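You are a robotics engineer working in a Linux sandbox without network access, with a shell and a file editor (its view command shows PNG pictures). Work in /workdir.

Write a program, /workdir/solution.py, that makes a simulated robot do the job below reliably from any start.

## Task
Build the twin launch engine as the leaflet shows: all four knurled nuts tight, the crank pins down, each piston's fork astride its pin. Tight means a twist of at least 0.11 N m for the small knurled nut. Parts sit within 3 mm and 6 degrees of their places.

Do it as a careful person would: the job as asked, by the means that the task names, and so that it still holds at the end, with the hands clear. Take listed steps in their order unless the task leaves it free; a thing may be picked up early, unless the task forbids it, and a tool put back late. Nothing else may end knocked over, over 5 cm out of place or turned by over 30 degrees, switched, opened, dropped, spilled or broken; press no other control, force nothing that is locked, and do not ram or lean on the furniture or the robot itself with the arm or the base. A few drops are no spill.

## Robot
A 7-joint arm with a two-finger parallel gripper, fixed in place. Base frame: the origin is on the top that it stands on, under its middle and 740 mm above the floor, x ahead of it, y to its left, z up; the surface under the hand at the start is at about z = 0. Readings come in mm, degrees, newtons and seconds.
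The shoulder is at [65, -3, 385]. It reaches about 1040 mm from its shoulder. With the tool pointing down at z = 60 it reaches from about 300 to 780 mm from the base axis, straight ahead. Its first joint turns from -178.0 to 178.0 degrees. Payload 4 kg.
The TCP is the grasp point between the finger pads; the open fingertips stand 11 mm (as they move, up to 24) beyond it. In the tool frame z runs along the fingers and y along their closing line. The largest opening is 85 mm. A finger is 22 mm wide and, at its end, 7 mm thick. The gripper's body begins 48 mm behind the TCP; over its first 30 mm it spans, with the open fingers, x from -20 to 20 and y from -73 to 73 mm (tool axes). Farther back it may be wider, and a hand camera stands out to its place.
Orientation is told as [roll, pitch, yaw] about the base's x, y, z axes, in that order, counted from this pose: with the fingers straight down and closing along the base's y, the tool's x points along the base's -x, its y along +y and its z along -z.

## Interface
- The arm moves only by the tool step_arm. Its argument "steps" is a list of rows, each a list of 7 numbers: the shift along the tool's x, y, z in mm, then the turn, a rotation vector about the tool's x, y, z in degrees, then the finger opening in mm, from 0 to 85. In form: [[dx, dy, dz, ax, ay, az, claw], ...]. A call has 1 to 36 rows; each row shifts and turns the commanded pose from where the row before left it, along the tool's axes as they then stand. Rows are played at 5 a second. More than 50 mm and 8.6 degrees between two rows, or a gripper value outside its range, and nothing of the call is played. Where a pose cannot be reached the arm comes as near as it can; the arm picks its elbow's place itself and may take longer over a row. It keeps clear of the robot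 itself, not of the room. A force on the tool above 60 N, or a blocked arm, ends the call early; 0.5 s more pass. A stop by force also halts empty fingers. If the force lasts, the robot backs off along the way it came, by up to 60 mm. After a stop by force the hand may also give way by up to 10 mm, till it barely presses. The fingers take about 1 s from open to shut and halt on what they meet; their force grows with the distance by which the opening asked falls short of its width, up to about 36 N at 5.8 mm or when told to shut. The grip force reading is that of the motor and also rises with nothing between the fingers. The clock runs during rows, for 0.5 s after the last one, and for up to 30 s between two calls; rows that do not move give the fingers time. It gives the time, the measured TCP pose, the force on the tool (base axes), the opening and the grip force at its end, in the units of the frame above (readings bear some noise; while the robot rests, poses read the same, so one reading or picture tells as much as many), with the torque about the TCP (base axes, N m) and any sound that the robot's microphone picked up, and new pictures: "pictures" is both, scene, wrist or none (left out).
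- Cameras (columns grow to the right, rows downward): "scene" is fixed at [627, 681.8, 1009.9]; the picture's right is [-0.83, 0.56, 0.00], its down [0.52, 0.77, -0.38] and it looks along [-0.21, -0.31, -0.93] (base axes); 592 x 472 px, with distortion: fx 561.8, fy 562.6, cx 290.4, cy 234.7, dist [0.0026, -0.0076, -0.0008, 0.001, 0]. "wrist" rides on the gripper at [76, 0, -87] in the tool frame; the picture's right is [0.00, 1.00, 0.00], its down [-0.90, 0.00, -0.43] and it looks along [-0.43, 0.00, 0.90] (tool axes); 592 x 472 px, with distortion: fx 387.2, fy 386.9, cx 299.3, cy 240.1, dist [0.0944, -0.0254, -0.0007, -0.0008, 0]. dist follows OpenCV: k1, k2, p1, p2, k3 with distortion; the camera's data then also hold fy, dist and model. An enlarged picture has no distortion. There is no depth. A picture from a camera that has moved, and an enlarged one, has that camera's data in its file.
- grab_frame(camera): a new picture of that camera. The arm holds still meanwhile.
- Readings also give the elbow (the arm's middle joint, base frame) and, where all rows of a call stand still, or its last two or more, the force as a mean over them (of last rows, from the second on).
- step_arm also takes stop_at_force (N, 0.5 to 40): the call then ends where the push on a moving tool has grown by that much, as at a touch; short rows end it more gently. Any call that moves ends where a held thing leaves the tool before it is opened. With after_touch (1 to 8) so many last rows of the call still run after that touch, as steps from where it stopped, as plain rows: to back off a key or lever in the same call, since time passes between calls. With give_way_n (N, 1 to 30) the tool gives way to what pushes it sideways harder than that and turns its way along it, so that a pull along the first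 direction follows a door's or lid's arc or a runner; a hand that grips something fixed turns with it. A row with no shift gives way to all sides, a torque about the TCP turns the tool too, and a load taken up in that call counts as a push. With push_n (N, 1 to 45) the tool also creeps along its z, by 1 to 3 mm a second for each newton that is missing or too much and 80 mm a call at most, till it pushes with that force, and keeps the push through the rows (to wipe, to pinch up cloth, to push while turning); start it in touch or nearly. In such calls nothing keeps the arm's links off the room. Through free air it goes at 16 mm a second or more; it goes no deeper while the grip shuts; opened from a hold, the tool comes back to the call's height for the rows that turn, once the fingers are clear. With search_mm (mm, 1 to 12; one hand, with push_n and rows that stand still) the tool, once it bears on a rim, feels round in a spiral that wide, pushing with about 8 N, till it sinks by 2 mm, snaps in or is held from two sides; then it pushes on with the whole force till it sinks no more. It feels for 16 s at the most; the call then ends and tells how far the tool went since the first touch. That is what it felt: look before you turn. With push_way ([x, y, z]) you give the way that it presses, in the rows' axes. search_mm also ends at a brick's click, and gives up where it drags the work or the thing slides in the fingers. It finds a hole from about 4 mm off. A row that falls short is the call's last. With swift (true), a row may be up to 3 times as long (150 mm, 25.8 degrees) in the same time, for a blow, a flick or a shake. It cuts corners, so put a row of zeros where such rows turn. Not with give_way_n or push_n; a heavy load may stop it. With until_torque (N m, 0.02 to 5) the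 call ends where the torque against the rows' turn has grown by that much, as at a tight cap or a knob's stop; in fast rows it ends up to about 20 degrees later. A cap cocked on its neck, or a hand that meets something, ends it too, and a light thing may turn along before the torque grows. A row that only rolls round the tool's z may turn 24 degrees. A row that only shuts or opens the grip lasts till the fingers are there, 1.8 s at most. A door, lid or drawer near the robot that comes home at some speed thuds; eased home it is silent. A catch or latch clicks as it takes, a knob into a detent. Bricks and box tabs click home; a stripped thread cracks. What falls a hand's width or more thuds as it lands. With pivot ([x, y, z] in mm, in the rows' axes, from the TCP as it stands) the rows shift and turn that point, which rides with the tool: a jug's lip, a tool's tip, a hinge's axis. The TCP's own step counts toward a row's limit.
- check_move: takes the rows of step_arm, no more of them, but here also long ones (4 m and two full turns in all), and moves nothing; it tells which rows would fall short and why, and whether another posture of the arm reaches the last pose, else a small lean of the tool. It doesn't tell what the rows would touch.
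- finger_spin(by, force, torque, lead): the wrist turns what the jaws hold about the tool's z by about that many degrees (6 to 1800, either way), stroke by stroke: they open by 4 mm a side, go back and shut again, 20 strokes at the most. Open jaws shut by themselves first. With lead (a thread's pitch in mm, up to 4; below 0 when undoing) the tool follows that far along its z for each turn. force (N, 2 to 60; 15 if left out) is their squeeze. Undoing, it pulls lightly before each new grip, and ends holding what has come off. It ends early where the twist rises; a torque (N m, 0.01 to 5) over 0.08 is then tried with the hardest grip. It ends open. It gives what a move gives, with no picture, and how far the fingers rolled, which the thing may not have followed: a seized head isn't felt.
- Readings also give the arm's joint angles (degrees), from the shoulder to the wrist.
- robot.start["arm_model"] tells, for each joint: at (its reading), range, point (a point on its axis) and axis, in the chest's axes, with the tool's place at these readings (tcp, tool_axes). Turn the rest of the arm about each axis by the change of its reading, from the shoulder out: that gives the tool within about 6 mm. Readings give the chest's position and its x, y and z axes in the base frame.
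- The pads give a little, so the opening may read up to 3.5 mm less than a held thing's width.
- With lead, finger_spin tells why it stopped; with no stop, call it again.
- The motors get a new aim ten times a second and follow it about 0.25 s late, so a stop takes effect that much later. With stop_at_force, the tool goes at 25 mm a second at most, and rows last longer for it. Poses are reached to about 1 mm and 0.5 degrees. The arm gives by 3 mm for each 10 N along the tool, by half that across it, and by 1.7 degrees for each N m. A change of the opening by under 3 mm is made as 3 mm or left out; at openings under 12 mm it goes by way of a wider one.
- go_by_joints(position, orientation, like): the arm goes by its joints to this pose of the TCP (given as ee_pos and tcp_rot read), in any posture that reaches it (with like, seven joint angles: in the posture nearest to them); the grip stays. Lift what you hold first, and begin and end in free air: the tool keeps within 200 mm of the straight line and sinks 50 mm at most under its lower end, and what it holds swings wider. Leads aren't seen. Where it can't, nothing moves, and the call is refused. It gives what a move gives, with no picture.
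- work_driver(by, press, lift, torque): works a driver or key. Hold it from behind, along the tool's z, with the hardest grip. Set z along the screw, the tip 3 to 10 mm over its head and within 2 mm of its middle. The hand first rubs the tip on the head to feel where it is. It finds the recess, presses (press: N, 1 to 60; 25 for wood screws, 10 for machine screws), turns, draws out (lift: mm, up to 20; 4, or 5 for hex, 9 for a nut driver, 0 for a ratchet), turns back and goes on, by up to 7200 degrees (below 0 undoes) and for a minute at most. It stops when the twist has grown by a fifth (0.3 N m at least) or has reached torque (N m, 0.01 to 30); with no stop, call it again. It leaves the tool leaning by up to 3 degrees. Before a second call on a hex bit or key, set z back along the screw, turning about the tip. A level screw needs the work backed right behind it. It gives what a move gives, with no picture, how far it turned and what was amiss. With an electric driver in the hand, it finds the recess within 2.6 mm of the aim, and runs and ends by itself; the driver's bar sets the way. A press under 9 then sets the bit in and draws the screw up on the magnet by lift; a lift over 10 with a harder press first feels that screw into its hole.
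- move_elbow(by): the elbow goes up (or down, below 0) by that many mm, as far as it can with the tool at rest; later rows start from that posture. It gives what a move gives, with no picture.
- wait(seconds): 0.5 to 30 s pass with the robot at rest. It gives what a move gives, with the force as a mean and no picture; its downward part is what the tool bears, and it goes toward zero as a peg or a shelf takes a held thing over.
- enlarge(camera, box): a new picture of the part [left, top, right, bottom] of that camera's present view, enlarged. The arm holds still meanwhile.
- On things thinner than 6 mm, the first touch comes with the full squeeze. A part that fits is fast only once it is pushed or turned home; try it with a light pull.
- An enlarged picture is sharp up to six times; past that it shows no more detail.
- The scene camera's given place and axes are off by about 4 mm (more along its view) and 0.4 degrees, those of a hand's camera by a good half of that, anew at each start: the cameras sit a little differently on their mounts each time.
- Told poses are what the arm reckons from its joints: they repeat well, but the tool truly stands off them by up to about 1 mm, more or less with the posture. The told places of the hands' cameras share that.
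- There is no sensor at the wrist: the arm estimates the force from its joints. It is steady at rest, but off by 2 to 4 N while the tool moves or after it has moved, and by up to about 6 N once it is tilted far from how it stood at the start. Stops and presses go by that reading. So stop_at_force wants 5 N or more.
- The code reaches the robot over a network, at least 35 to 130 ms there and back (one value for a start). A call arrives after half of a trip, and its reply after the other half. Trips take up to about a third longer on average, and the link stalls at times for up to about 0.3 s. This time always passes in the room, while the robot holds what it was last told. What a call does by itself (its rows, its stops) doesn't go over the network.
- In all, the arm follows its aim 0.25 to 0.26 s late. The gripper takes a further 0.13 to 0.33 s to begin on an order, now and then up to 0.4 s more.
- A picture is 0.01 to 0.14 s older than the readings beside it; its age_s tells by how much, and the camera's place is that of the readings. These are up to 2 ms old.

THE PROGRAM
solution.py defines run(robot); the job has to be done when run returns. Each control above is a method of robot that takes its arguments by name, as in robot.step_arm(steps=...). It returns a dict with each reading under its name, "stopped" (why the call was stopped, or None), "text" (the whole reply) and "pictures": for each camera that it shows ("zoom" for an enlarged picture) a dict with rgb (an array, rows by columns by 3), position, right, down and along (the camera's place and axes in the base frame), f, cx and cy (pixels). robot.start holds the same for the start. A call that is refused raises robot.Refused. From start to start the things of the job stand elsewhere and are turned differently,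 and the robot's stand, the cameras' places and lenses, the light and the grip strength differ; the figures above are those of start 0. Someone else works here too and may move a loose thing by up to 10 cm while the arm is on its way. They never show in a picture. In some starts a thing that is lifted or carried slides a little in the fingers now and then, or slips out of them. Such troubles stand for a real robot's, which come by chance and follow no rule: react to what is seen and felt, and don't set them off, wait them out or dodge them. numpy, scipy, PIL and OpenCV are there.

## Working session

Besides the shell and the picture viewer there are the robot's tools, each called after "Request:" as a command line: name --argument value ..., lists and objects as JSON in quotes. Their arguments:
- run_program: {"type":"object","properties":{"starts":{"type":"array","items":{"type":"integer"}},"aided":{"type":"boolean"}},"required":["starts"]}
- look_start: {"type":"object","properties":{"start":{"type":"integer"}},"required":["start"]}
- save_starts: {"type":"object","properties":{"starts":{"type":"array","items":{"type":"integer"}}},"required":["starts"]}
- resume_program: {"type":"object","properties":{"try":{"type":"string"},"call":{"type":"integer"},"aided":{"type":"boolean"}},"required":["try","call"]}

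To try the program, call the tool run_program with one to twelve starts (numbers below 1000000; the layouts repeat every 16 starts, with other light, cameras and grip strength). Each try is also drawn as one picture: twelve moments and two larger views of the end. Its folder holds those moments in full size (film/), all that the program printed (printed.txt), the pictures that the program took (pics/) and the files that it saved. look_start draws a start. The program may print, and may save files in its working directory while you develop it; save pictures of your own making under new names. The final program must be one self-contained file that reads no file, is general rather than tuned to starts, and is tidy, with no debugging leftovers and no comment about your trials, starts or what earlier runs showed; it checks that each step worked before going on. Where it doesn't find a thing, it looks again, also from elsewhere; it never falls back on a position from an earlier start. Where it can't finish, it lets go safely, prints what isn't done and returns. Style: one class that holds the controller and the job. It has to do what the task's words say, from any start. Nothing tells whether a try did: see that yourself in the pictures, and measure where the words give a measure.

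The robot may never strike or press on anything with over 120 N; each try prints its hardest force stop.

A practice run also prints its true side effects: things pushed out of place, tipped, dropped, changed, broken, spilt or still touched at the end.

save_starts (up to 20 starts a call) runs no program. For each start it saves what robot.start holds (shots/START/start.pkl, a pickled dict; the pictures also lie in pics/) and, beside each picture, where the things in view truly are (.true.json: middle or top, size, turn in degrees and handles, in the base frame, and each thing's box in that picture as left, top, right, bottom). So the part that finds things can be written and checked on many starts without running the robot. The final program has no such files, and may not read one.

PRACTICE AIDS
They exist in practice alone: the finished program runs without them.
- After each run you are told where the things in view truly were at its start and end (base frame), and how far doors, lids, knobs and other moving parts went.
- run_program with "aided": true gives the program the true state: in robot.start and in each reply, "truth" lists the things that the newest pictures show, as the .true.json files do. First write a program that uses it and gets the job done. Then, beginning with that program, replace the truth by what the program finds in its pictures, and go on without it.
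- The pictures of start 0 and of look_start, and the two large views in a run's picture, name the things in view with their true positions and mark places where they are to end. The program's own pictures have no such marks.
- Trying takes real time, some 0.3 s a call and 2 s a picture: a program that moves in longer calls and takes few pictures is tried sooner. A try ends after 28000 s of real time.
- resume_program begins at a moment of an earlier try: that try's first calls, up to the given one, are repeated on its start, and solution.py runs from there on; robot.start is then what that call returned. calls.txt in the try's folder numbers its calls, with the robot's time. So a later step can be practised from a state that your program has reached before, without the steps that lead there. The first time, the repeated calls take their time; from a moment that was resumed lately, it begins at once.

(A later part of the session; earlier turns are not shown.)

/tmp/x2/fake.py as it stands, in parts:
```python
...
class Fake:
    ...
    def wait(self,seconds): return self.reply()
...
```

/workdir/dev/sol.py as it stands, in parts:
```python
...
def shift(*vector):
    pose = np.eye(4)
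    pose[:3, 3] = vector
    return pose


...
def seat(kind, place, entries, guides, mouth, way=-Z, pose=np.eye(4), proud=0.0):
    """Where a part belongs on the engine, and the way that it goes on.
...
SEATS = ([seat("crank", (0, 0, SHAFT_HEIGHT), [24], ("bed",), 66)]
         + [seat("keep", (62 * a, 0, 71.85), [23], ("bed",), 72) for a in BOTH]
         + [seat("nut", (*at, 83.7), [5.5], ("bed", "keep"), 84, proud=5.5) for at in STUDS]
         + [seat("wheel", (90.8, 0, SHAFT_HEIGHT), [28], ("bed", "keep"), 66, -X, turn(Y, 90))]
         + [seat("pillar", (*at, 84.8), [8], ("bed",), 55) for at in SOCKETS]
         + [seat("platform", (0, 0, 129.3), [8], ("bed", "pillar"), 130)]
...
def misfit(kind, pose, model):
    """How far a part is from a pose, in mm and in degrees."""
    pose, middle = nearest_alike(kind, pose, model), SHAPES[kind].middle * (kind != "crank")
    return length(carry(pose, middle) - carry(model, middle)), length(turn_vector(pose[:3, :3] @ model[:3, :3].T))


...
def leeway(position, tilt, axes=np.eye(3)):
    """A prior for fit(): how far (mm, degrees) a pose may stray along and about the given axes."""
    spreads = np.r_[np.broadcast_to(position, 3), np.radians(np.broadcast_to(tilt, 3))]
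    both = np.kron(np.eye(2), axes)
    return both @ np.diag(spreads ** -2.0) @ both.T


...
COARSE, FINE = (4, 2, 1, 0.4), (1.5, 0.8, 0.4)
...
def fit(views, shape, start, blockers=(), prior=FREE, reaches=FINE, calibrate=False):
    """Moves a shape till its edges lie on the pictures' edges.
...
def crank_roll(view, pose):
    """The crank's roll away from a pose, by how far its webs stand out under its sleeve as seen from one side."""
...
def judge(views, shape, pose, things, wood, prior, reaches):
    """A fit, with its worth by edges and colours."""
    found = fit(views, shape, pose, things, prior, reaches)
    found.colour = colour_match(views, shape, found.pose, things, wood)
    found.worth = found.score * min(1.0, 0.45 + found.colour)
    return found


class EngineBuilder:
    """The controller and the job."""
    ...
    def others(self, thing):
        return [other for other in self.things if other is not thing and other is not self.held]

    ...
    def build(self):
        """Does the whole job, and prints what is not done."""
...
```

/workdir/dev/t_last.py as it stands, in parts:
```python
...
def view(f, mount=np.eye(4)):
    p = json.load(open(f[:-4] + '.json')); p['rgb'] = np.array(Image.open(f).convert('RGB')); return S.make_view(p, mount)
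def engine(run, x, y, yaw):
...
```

```bash
cd /workdir; export OMP_NUM_THREADS=1 OPENBLAS_NUM_THREADS=1; cat src/*.py dev/devtools.py > dev/sol.py; cd dev; cat > t_fin.py <<'E'
import sys
sys.argv=['x']
exec(open('t_last.py').read())
from sol import *
K={220:(456,-3,135),221:(375,370,180),222:(492,-38,135),223:(456,-3,135),224:(425,270,180),225:(420,325,90),226:(420,325,90),227:(492,32,135),228:(562,-39,135),229:(375,420,180),230:(492,-39,135),231:(456,-3,135)}
S.log=lambda *a: None
W=Image.new('RGB',(444*4,357*6)); T=Image.new('RGB',(444*4,357*3))
for n,(s,k) in enumerate(K.items()):
    run='083_start%d'%s
    b,views,found,fs=engine(run,*k)
    eng=fit(views,b.bed.shape,b.bed.pose,b.others(b.bed),leeway((2,2,0.005),0.3),COARSE).pose
    home=eng@SEATS[0].pose
    rolls=[crank_roll(view(f,found.mount),home) for f in fs[-6:-3]]
    worst=(0,0);low=1
    for t in b.things:
        if t.seat and t.kind in ('pillar','nut'):
            f=judge(views,t.shape,eng@t.seat.pose,b.others(t),b.wood,leeway(2,3),FINE); off=misfit(t.kind,f.pose,eng@t.seat.pose)
            worst=max(worst,(round(off[0],1),t.kind)); low=min(low,f.score)
    print(s,'roll',np.round(rolls,1),'worst pillar/nut offset',worst,'lowest score %.2f'%low)
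    for j in (0,1):
        i=2*n+j; W.paste(Image.open(fs[-3+j]).convert('RGB').resize((444,357)),((i%4)*444,(i//4)*357))
    T.paste(Image.open(fs[-6]).convert('RGB').resize((444,357)),((n%4)*444,(n//4)*357))
W.save('/tmp/m.png'); T.save('/tmp/t.png')
E
python t_fin.py; grep -c "finger_spin" ../runs/083_start*/calls.txt | tr '\n' ' '; cmp ../solution.py ../bak/final_083.py && echo same
```

```text
220 roll [0.4 0.  1.5] worst pillar/nut offset (np.float64(1.3), 'nut') lowest score 0.43
221 roll [-0.4  0.4  1.5] worst pillar/nut offset (np.float64(0.9), 'pillar') lowest score 0.49
222 roll [0.8 0.  0.8] worst pillar/nut offset (np.float64(0.9), 'nut') lowest score 0.53
223 roll [ 0.   0.8 -0.4] worst pillar/nut offset (np.float64(0.9), 'nut') lowest score 0.52
224 roll [ 0.  -0.4  0.8] worst pillar/nut offset (np.float64(0.9), 'nut') lowest score 0.51
225 roll [ 0.  -3.7  1.2] worst pillar/nut offset (np.float64(1.1), 'nut') lowest score 0.46
226 roll [1.9 1.9 2.3] worst pillar/nut offset (np.float64(1.1), 'pillar') lowest score 0.53
227 roll [-1.2 -1.5 -0.7] worst pillar/nut offset (np.float64(1.1), 'nut') lowest score 0.56
228 roll [-2.  -1.9 -0.7] worst pillar/nut offset (np.float64(0.8), 'nut') lowest score 0.41
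229 roll [ 0.4  0.4 -1.1] worst pillar/nut offset (np.float64(2.0), 'pillar') lowest score 0.48
230 roll [  0.    0.8 -11.7] worst pillar/nut offset (np.float64(0.9), 'nut') lowest score 0.48
231 roll [2.3 2.6 2.7] worst pillar/nut offset (np.float64(0.8), 'pillar') lowest score 0.44
../runs/083_start220/calls.txt:4 ../runs/083_start221/calls.txt:4 ../runs/083_start222/calls.txt:5 ../runs/083_start223/calls.txt:4 ../runs/083_start224/calls.txt:4 ../runs/083_start225/calls.txt:4 ../runs/083_start226/calls.txt:4 ../runs/083_start227/calls.txt:4 ../runs/083_start228/calls.txt:4 ../runs/083_start229/calls.txt:4 ../runs/083_start230/calls.txt:4 ../runs/083_start231/calls.txt:4 same
```

View /tmp/m.png

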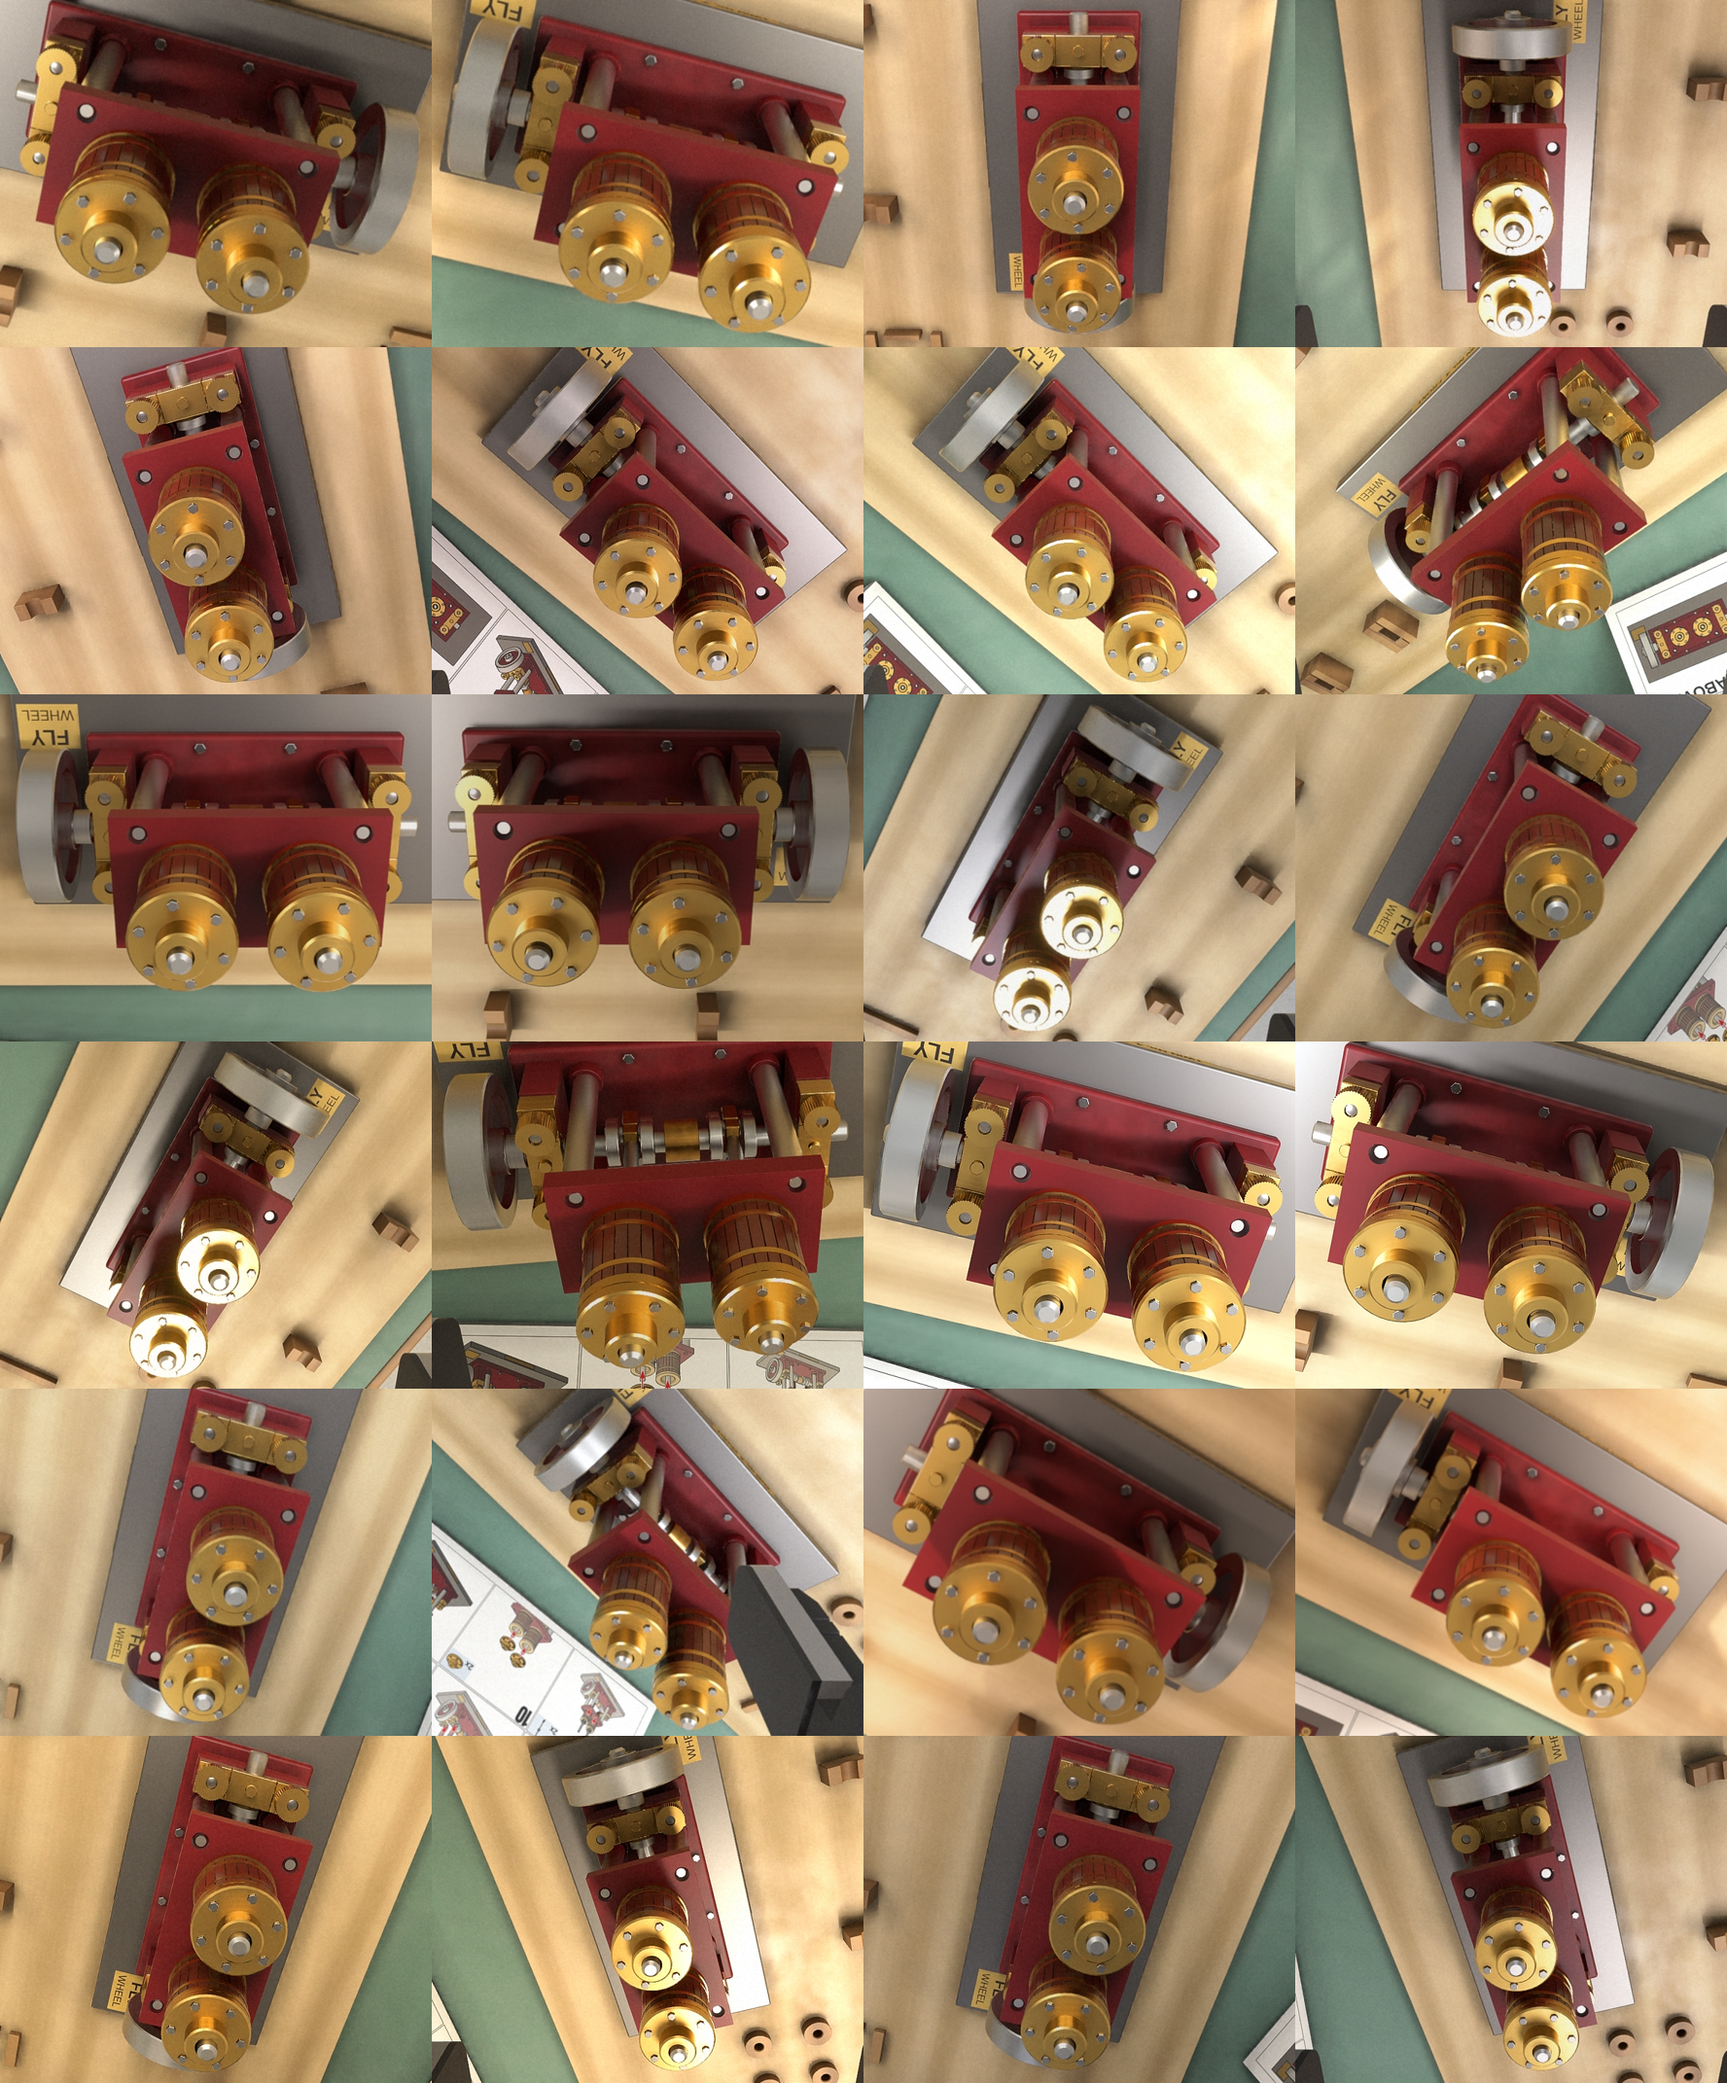

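View /tmp/t.png

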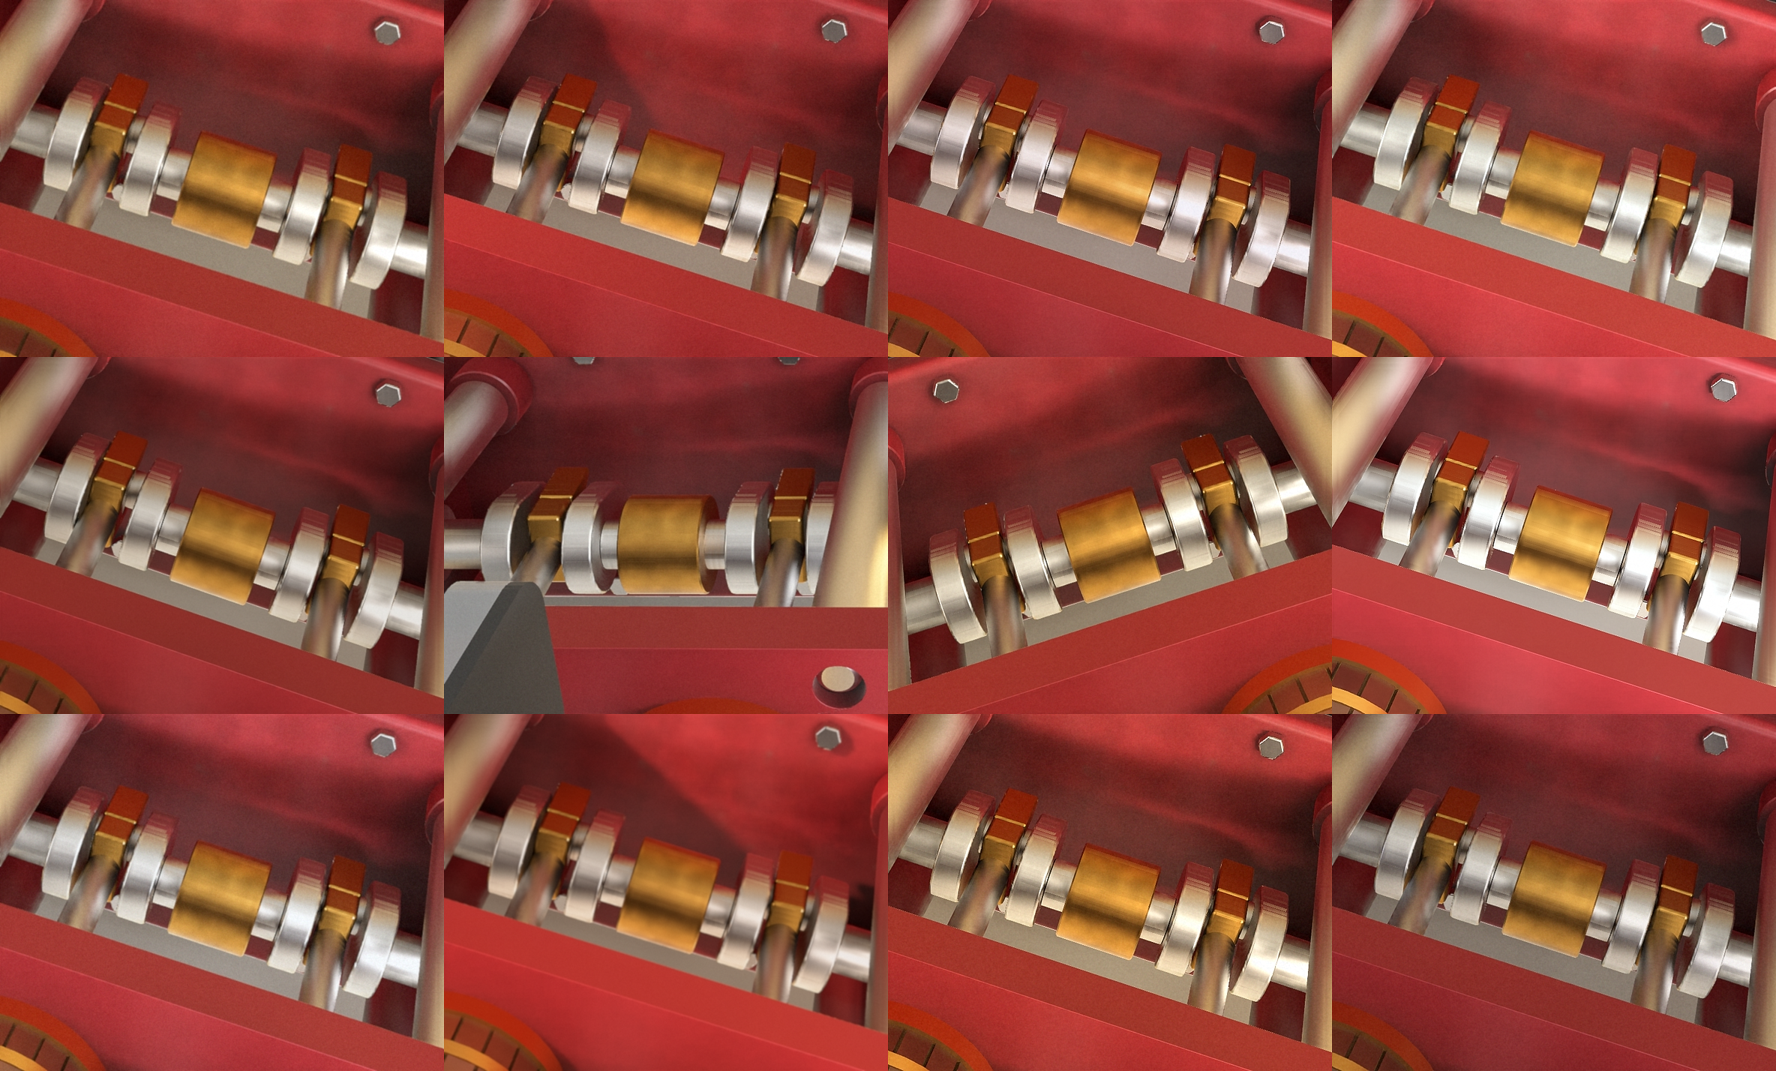

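```bash
cd /workdir/dev; export OMP_NUM_THREADS=1 OPENBLAS_NUM_THREADS=1; python - <<'E'
import sys
sys.argv=['x']
exec(open('t_last.py').read())
from sol import *
for s,k in ((230,(492,-39,135)),(225,(420,325,90))):
    b,views,found,fs=engine('083_start%d'%s,*k)
    eng=fit(views,b.bed.shape,b.bed.pose,b.others(b.bed),leeway((2,2,0.005),0.3),COARSE).pose
    for dx in (-1,-0.5,0,0.5):
        print(s,dx,[np.round(crank_roll(view(f,found.mount),eng@SEATS[0].pose@shift(dx,0,0)),1).item() for f in fs[-7:-3]])
E
cd ..; cp bak/final_083.py solution.py; cat >> solution.py <<'E'


def run(robot):
    EngineBuilder(robot).build()
    for pause in (0.5, 30):
        robot.wait(seconds=pause)
        truth = robot.grab_frame(camera="scene")["truth"]
        print("true tilts:", " ".join("%s:%s" % (i["name"].split()[-1], i.get("tilt")) for i in truth))
E
```

```text
230 -1 [-1.1, 0.8, 0.0, 1.1]
230 -0.5 [-1.4, 0.4, 0.0, -11.7]
230 0 [-0.0, 0.0, 0.8, -11.7]
230 0.5 [-1.4, 0.8, 0.8, -11.4]
225 -1 [0.4, 0.0, 0.4, 1.2]
225 -0.5 [0.4, 0.0, -3.3, 1.6]
225 0 [-0.4, 0.0, -3.7, 1.2]
225 0.5 [-0.4, -0.4, -3.7, 1.6]
```

Request:
run_program --starts '[232,233,234,235,237,241]' --aided true

```text
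start 232: the program ran to its end; ended at 2303 s after 1153 calls; force stops 0; side effects: none; picture: runs/084_start232/film.png
truly, at the start (base frame, mm): bright twin crank middle [559.0, -5.0, 21.0], turned 101.0 degrees; brass bearing keep middle [677.0, -281.0, 18.0], turned 18.0 degrees; brass bearing keep middle [755.0, -212.0, 18.0], turned 100.0 degrees; maroon disc wheel middle [388.0, -138.0, 48.0], turned 157.0 degrees; turned pillar middle [665.0, -152.0, 61.0], turned 135.0 degrees; turned pillar middle [630.0, -187.0, 61.0], turned 135.0 degrees; turned pillar middle [632.0, -119.0, 61.0], turned 135.0 degrees; turned pillar middle [597.0, -154.0, 61.0], turned 135.0 degrees; maroon cylinder platform middle [601.0, -300.0, 24.0], turned 135.0 degrees; lagged cylinder middle [244.0, -22.0, 38.0], turned -112.0 degrees; fork-ended piston middle [283.0, 28.0, 87.0], turned 135.0 degrees; brass gland head middle [339.0, 46.0, 23.0], turned 75.0 degrees; lagged cylinder middle [355.0, 202.0, 38.0], turned 20.0 degrees; fork-ended piston middle [219.0, 92.0, 87.0], turned 135.0 degrees; brass gland head middle [264.0, 273.0, 16.0], turned 39.0 degrees; small knurled nut middle [729.0, -87.0, 18.0], turned -28.0 degrees
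truly, at the end (base frame, mm): bright twin crank middle [447.0, -65.0, 62.0], turned 135.0 degrees; brass bearing keep middle [501.0, -118.0, 72.0], turned -45.0 degrees; brass bearing keep middle [413.0, -30.0, 72.0], turned -45.0 degrees; maroon disc wheel middle [392.0, -10.0, 65.0], turned 135.0 degrees; turned pillar middle [411.0, -58.0, 85.0], turned 98.0 degrees; turned pillar middle [441.0, -29.0, 85.0], turned 150.0 degrees; turned pillar middle [472.0, -119.0, 85.0], turned -96.0 degrees; turned pillar middle [502.0, -89.0, 85.0], turned 149.0 degrees; maroon cylinder platform middle [457.0, -74.0, 129.0], turned 135.0 degrees; lagged cylinder middle [474.0, -91.0, 153.0], turned -86.0 degrees; fork-ended piston middle [474.0, -91.0, 123.0], turned 135.0 degrees; brass gland head middle [474.0, -91.0, 183.0], turned -58.0 degrees; lagged cylinder middle [440.0, -57.0, 153.0], turned -56.0 degrees; fork-ended piston middle [440.0, -56.0, 123.0], turned 135.0 degrees; brass gland head middle [440.0, -56.0, 183.0], turned -118.0 degrees; small knurled nut middle [486.0, -133.0, 84.0], turned -69.0 degrees
Setback: the crank is no longer where it was.
Setback: the nut did not go home.
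Out of place at the last look: nothing
true tilts: crank:1 keep:0 keep:0 wheel:35 pillar:0 pillar:0 pillar:0 pillar:0 platform:0 cylinder:0 piston:0 head:0 cylinder:0 piston:1 head:0 nut:0
true tilts: crank:1 keep:0 keep:0 wheel:35 pillar:0 pillar:0 pillar:0 pillar:0 platform:0 cylinder:0 piston:0 head:0 cylinder:0 piston:1 head:0 nut:0

start 233: the program ran to its end; ended at 2187 s after 1023 calls; force stops 0; side effects: none; picture: runs/084_start233/film.png
truly, at the start (base frame, mm): bright twin crank middle [485.0, -165.0, 30.0], turned 45.0 degrees; brass bearing keep middle [209.0, -350.0, 18.0], turned 45.0 degrees; brass bearing keep middle [191.0, -389.0, 18.0], turned -142.0 degrees; maroon disc wheel middle [558.0, 19.0, 48.0], turned 0.0 degrees; turned pillar middle [308.0, -276.0, 61.0], turned 45.0 degrees; turned pillar middle [272.0, -241.0, 61.0], turned 45.0 degrees; turned pillar middle [341.0, -243.0, 61.0], turned 45.0 degrees; turned pillar middle [306.0, -208.0, 61.0], turned 45.0 degrees; maroon cylinder platform middle [160.0, -212.0, 24.0], turned 45.0 degrees; lagged cylinder middle [470.0, -117.0, 38.0], turned 145.0 degrees; fork-ended piston middle [488.0, 106.0, 87.0], turned 45.0 degrees; brass gland head middle [714.0, -25.0, 15.0], turned 136.0 degrees; lagged cylinder middle [711.0, 201.0, 18.0], turned 135.0 degrees; fork-ended piston middle [552.0, 170.0, 87.0], turned 45.0 degrees; brass gland head middle [779.0, 41.0, 16.0], turned 25.0 degrees; small knurled nut middle [260.0, -433.0, 18.0], turned 31.0 degrees
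truly, at the end (base frame, mm): bright twin crank middle [394.0, -58.0, 62.0], turned 45.0 degrees; brass bearing keep middle [341.0, -111.0, 72.0], turned 45.0 degrees; brass bearing keep middle [429.0, -23.0, 72.0], turned 45.0 degrees; maroon disc wheel middle [450.0, -3.0, 65.0], turned -135.0 degrees; turned pillar middle [430.0, -51.0, 85.0], turned 90.0 degrees; turned pillar middle [340.0, -83.0, 85.0], turned 64.0 degrees; turned pillar middle [369.0, -112.0, 85.0], turned 72.0 degrees; maroon cylinder platform middle [385.0, -67.0, 129.0], turned -135.0 degrees; lagged cylinder middle [367.0, -84.0, 153.0], turned 149.0 degrees; fork-ended piston middle [368.0, -84.0, 123.0], turned 45.0 degrees; brass gland head middle [367.0, -84.0, 183.0], turned -14.0 degrees; lagged cylinder middle [401.0, -50.0, 153.0], turned 6.0 degrees; fork-ended piston middle [402.0, -50.0, 123.0], turned 44.0 degrees; brass gland head middle [401.0, -50.0, 183.0], turned -137.0 degrees; small knurled nut middle [327.0, -96.0, 84.0], turned 127.0 degrees; small knurled nut middle [444.0, -38.0, 84.0], turned 104.0 degrees
Setback: the nut is no longer where it was.
Out of place at the last look: nothing
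true tilts: crank:2 keep:0 keep:0 wheel:13 pillar:0 pillar:0 pillar:0 platform:0 cylinder:0 piston:0 head:0 cylinder:0 piston:0 head:0 nut:0 nut:0
true tilts: crank:2 keep:0 keep:0 wheel:13 pillar:0 pillar:0 pillar:0 platform:0 cylinder:0 piston:0 head:0 cylinder:0 piston:0 head:0 nut:0 nut:0

start 234: the program ran to its end; ended at 2126 s after 1043 calls; force stops 0; side effects: none; picture: runs/084_start234/film.png
truly, at the start (base frame, mm): bright twin crank middle [590.0, 61.0, 30.0], turned 135.0 degrees; brass bearing keep middle [815.0, -101.0, 18.0], turned -140.0 degrees; brass bearing keep middle [815.0, -227.0, 18.0], turned -165.0 degrees; maroon disc wheel middle [422.0, 108.0, 48.0], turned -44.0 degrees; turned pillar middle [701.0, -116.0, 61.0], turned 135.0 degrees; turned pillar middle [665.0, -152.0, 61.0], turned 135.0 degrees; turned pillar middle [668.0, -83.0, 61.0], turned 135.0 degrees; turned pillar middle [632.0, -119.0, 61.0], turned 135.0 degrees; maroon cylinder platform middle [637.0, -264.0, 24.0], turned 135.0 degrees; lagged cylinder middle [351.0, 104.0, 38.0], turned 128.0 degrees; fork-ended piston middle [318.0, 64.0, 87.0], turned 135.0 degrees; brass gland head middle [326.0, -61.0, 15.0], turned -19.0 degrees; lagged cylinder middle [388.0, 313.0, 38.0], turned -10.0 degrees; fork-ended piston middle [255.0, 127.0, 87.0], turned 135.0 degrees; brass gland head middle [288.0, 301.0, 13.0], turned 150.0 degrees; small knurled nut middle [646.0, -178.0, 18.0], turned -146.0 degrees
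truly, at the end (base frame, mm): bright twin crank middle [483.0, -29.0, 62.0], turned 135.0 degrees; brass bearing keep middle [535.0, -82.0, 72.0], turned -45.0 degrees; brass bearing keep middle [448.0, 6.0, 72.0], turned -45.0 degrees; maroon disc wheel middle [427.0, 26.0, 65.0], turned -45.0 degrees; turned pillar middle [446.0, -23.0, 85.0], turned 122.0 degrees; turned pillar middle [476.0, 7.0, 85.0], turned 50.0 degrees; turned pillar middle [507.0, -84.0, 85.0], turned 33.0 degrees; turned pillar middle [537.0, -54.0, 85.0], turned 7.0 degrees; maroon cylinder platform middle [492.0, -38.0, 129.0], turned 135.0 degrees; lagged cylinder middle [508.0, -55.0, 153.0], turned 127.0 degrees; fork-ended piston middle [508.0, -55.0, 123.0], turned 135.0 degrees; brass gland head middle [508.0, -55.0, 183.0], turned -50.0 degrees; lagged cylinder middle [474.0, -21.0, 153.0], turned -30.0 degrees; fork-ended piston middle [474.0, -21.0, 123.0], turned 136.0 degrees; brass gland head middle [474.0, -21.0, 183.0], turned 10.0 degrees; small knurled nut middle [550.0, -67.0, 84.0], turned -143.0 degrees
Setback: the nut is no longer where it was.
Out of place at the last look: nothing
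true tilts: crank:0 keep:0 keep:0 wheel:11 pillar:0 pillar:0 pillar:0 pillar:0 platform:0 cylinder:0 piston:0 head:0 cylinder:0 piston:0 head:0 nut:0
true tilts: crank:0 keep:0 keep:0 wheel:11 pillar:0 pillar:0 pillar:0 pillar:0 platform:0 cylinder:0 piston:0 head:0 cylinder:0 piston:0 head:0 nut:0

start 235: the program ran to its end; ended at 2589 s after 1259 calls; force stops 0; side effects: none; picture: runs/084_start235/film.png
truly, at the start (base frame, mm): bright twin crank middle [376.0, 349.0, 21.0], turned 179.0 degrees; brass bearing keep middle [803.0, 392.0, 15.0], turned -147.0 degrees; brass bearing keep middle [731.0, 302.0, 18.0], turned 105.0 degrees; maroon disc wheel middle [329.0, 408.0, 48.0], turned -93.0 degrees; turned pillar middle [628.0, 363.0, 61.0], turned -180.0 degrees; turned pillar middle [628.0, 313.0, 61.0], turned -180.0 degrees; turned pillar middle [581.0, 363.0, 61.0], turned -180.0 degrees; turned pillar middle [581.0, 313.0, 61.0], turned -180.0 degrees; maroon cylinder platform middle [687.0, 213.0, 24.0], turned -180.0 degrees; lagged cylinder middle [187.0, 257.0, 38.0], turned -82.0 degrees; fork-ended piston middle [230.0, 220.0, 87.0], turned -180.0 degrees; brass gland head middle [174.0, 396.0, 23.0], turned -138.0 degrees; lagged cylinder middle [66.0, 254.0, 38.0], turned -11.0 degrees; fork-ended piston middle [140.0, 220.0, 87.0], turned -180.0 degrees; brass gland head middle [139.0, 474.0, 13.0], turned 12.0 degrees; small knurled nut middle [740.0, 441.0, 18.0], turned 165.0 degrees
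truly, at the end (base frame, mm): bright twin crank middle [411.0, 270.0, 62.0], turned 180.0 degrees; brass bearing keep middle [363.0, 270.0, 72.0], turned -180.0 degrees; brass bearing keep middle [486.0, 270.0, 72.0], turned 180.0 degrees; maroon disc wheel middle [333.0, 270.0, 65.0], turned 0.0 degrees; turned pillar middle [381.0, 249.0, 85.0], turned -91.0 degrees; turned pillar middle [381.0, 291.0, 85.0], turned -152.0 degrees; turned pillar middle [467.0, 249.0, 85.0], turned 68.0 degrees; turned pillar middle [467.0, 291.0, 85.0], turned -134.0 degrees; maroon cylinder platform middle [425.0, 270.0, 129.0], turned 180.0 degrees; lagged cylinder middle [448.0, 270.0, 153.0], turned -121.0 degrees; fork-ended piston middle [448.0, 270.0, 123.0], turned -180.0 degrees; brass gland head middle [448.0, 270.0, 183.0], turned -128.0 degrees; lagged cylinder middle [400.0, 270.0, 153.0], turned -77.0 degrees; fork-ended piston middle [400.0, 270.0, 123.0], turned 180.0 degrees; brass gland head middle [400.0, 270.0, 183.0], turned -31.0 degrees; small knurled nut middle [363.0, 291.0, 84.0], turned 57.0 degrees
Setback: the crank could not be set with its pins down.
Out of place at the last look: nothing
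true tilts: crank:2 keep:0 keep:0 wheel:0 pillar:0 pillar:0 pillar:0 pillar:0 platform:0 cylinder:0 piston:0 head:0 cylinder:0 piston:0 head:0 nut:0
true tilts: crank:2 keep:0 keep:0 wheel:0 pillar:0 pillar:0 pillar:0 pillar:0 platform:0 cylinder:0 piston:0 head:0 cylinder:0 piston:0 head:0 nut:0

start 237: the program ran to its end; ended at 2404 s after 1180 calls; force stops 0; side effects: none; picture: runs/084_start237/film.png
truly, at the start (base frame, mm): bright twin crank middle [374.0, 510.0, 30.0], turned 180.0 degrees; brass bearing keep middle [725.0, 563.0, 16.0], turned 177.0 degrees; brass bearing keep middle [621.0, 399.0, 18.0], turned -156.0 degrees; maroon disc wheel middle [205.0, 441.0, 48.0], turned -160.0 degrees; turned pillar middle [578.0, 463.0, 61.0], turned 180.0 degrees; turned pillar middle [578.0, 413.0, 61.0], turned 180.0 degrees; turned pillar middle [531.0, 463.0, 61.0], turned 180.0 degrees; turned pillar middle [531.0, 413.0, 61.0], turned 180.0 degrees; maroon cylinder platform middle [637.0, 313.0, 24.0], turned 180.0 degrees; lagged cylinder middle [133.0, 356.0, 38.0], turned 4.0 degrees; fork-ended piston middle [180.0, 320.0, 87.0], turned -180.0 degrees; brass gland head middle [177.0, 265.0, 23.0], turned 139.0 degrees; lagged cylinder middle [15.0, 320.0, 38.0], turned 169.0 degrees; fork-ended piston middle [90.0, 320.0, 87.0], turned 180.0 degrees; brass gland head middle [73.0, 366.0, 23.0], turned 8.0 degrees; small knurled nut middle [616.0, 472.0, 18.0], turned 8.0 degrees
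truly, at the end (base frame, mm): bright twin crank middle [362.0, 370.0, 62.0], turned 180.0 degrees; brass bearing keep middle [313.0, 371.0, 72.0], turned 179.0 degrees; brass bearing keep middle [437.0, 371.0, 72.0], turned 180.0 degrees; maroon disc wheel middle [284.0, 370.0, 65.0], turned 180.0 degrees; turned pillar middle [332.0, 391.0, 85.0], turned 179.0 degrees; turned pillar middle [418.0, 350.0, 85.0], turned 152.0 degrees; turned pillar middle [418.0, 391.0, 85.0], turned -179.0 degrees; maroon cylinder platform middle [375.0, 371.0, 129.0], turned 180.0 degrees; lagged cylinder middle [398.0, 371.0, 153.0], turned -34.0 degrees; fork-ended piston middle [398.0, 371.0, 123.0], turned -1.0 degrees; brass gland head middle [398.0, 371.0, 183.0], turned -127.0 degrees; lagged cylinder middle [351.0, 371.0, 153.0], turned 101.0 degrees; fork-ended piston middle [351.0, 371.0, 123.0], turned 0.0 degrees; brass gland head middle [351.0, 371.0, 183.0], turned 164.0 degrees; small knurled nut middle [437.0, 391.0, 84.0], turned -32.0 degrees; small knurled nut middle [313.0, 391.0, 84.0], turned 156.0 degrees
Setback: the nut did not go home.
Setback: the platform slipped out of the fingers.
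Setback: the head slipped out of the fingers.
Setback: the head is no longer where it was.
Out of place at the last look: nothing
true tilts: crank:1 keep:0 keep:0 wheel:10 pillar:0 pillar:0 pillar:0 platform:0 cylinder:0 piston:0 head:0 cylinder:0 piston:1 head:0 nut:0 nut:0
true tilts: crank:1 keep:0 keep:0 wheel:10 pillar:0 pillar:0 pillar:0 platform:0 cylinder:0 piston:0 head:0 cylinder:0 piston:1 head:0 nut:0 nut:0

start 241: the program ran to its end; ended at 2087 s after 1018 calls; force stops 0; side effects: none; picture: runs/084_start241/film.png
truly, at the start (base frame, mm): bright twin crank middle [560.0, 326.0, 30.0], turned 90.0 degrees; brass bearing keep middle [532.0, 8.0, 18.0], turned -175.0 degrees; brass bearing keep middle [495.0, 60.0, 18.0], turned 90.0 degrees; maroon disc wheel middle [607.0, 416.0, 48.0], turned -162.0 degrees; turned pillar middle [513.0, 122.0, 61.0], turned 90.0 degrees; turned pillar middle [463.0, 122.0, 61.0], turned 90.0 degrees; turned pillar middle [513.0, 169.0, 61.0], turned 90.0 degrees; turned pillar middle [463.0, 169.0, 61.0], turned 90.0 degrees; maroon cylinder platform middle [363.0, 63.0, 24.0], turned 90.0 degrees; lagged cylinder middle [555.0, 568.0, 38.0], turned 90.0 degrees; fork-ended piston middle [370.0, 520.0, 87.0], turned 90.0 degrees; brass gland head middle [450.0, 534.0, 23.0], turned 71.0 degrees; lagged cylinder middle [364.0, 658.0, 38.0], turned -149.0 degrees; fork-ended piston middle [370.0, 610.0, 87.0], turned 90.0 degrees; brass gland head middle [533.0, 707.0, 13.0], turned 56.0 degrees; small knurled nut middle [590.0, 208.0, 18.0], turned 87.0 degrees
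truly, at the end (base frame, mm): bright twin crank middle [420.0, 338.0, 62.0], turned 90.0 degrees; brass bearing keep middle [420.0, 387.0, 72.0], turned -90.0 degrees; brass bearing keep middle [420.0, 263.0, 72.0], turned 90.0 degrees; maroon disc wheel middle [420.0, 416.0, 65.0], turned -90.0 degrees; turned pillar middle [399.0, 368.0, 85.0], turned 119.0 degrees; turned pillar middle [441.0, 368.0, 85.0], turned 138.0 degrees; turned pillar middle [441.0, 282.0, 85.0], turned 78.0 degrees; maroon cylinder platform middle [420.0, 325.0, 129.0], turned 90.0 degrees; lagged cylinder middle [420.0, 301.0, 153.0], turned -139.0 degrees; fork-ended piston middle [419.0, 301.0, 123.0], turned 90.0 degrees; brass gland head middle [419.0, 301.0, 183.0], turned -13.0 degrees; lagged cylinder middle [420.0, 349.0, 153.0], turned 113.0 degrees; fork-ended piston middle [420.0, 349.0, 123.0], turned 90.0 degrees; brass gland head middle [420.0, 349.0, 183.0], turned 80.0 degrees; small knurled nut middle [441.0, 263.0, 84.0], turned 68.0 degrees; small knurled nut middle [399.0, 387.0, 84.0], turned -123.0 degrees
Setback: the nut slipped out of the fingers.
Out of place at the last look: nothing
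true tilts: crank:1 keep:0 keep:0 wheel:12 pillar:0 pillar:0 pillar:0 pillar:0 platform:0 cylinder:0 piston:0 head:0 cylinder:0 piston:0 head:0 nut:0
true tilts: crank:1 keep:0 keep:0 wheel:12 pillar:0 pillar:0 pillar:0 pillar:0 platform:0 cylinder:0 piston:0 head:0 cylinder:0 piston:0 head:0 nut:0
```

```bash
cd /workdir; cp bak/final_083.py solution.py
```

```text
(no output)
```

```bash
cd /workdir && cmp solution.py bak/final_083.py && echo same && python3 -c "import ast;ast.parse(open('solution.py').read());print('parses')" && wc -l solution.py && grep -n "open(\|truth\|np.load\|imread\|imwrite" solution.py | head
```

```text
same
parses
2134 solution.py
```

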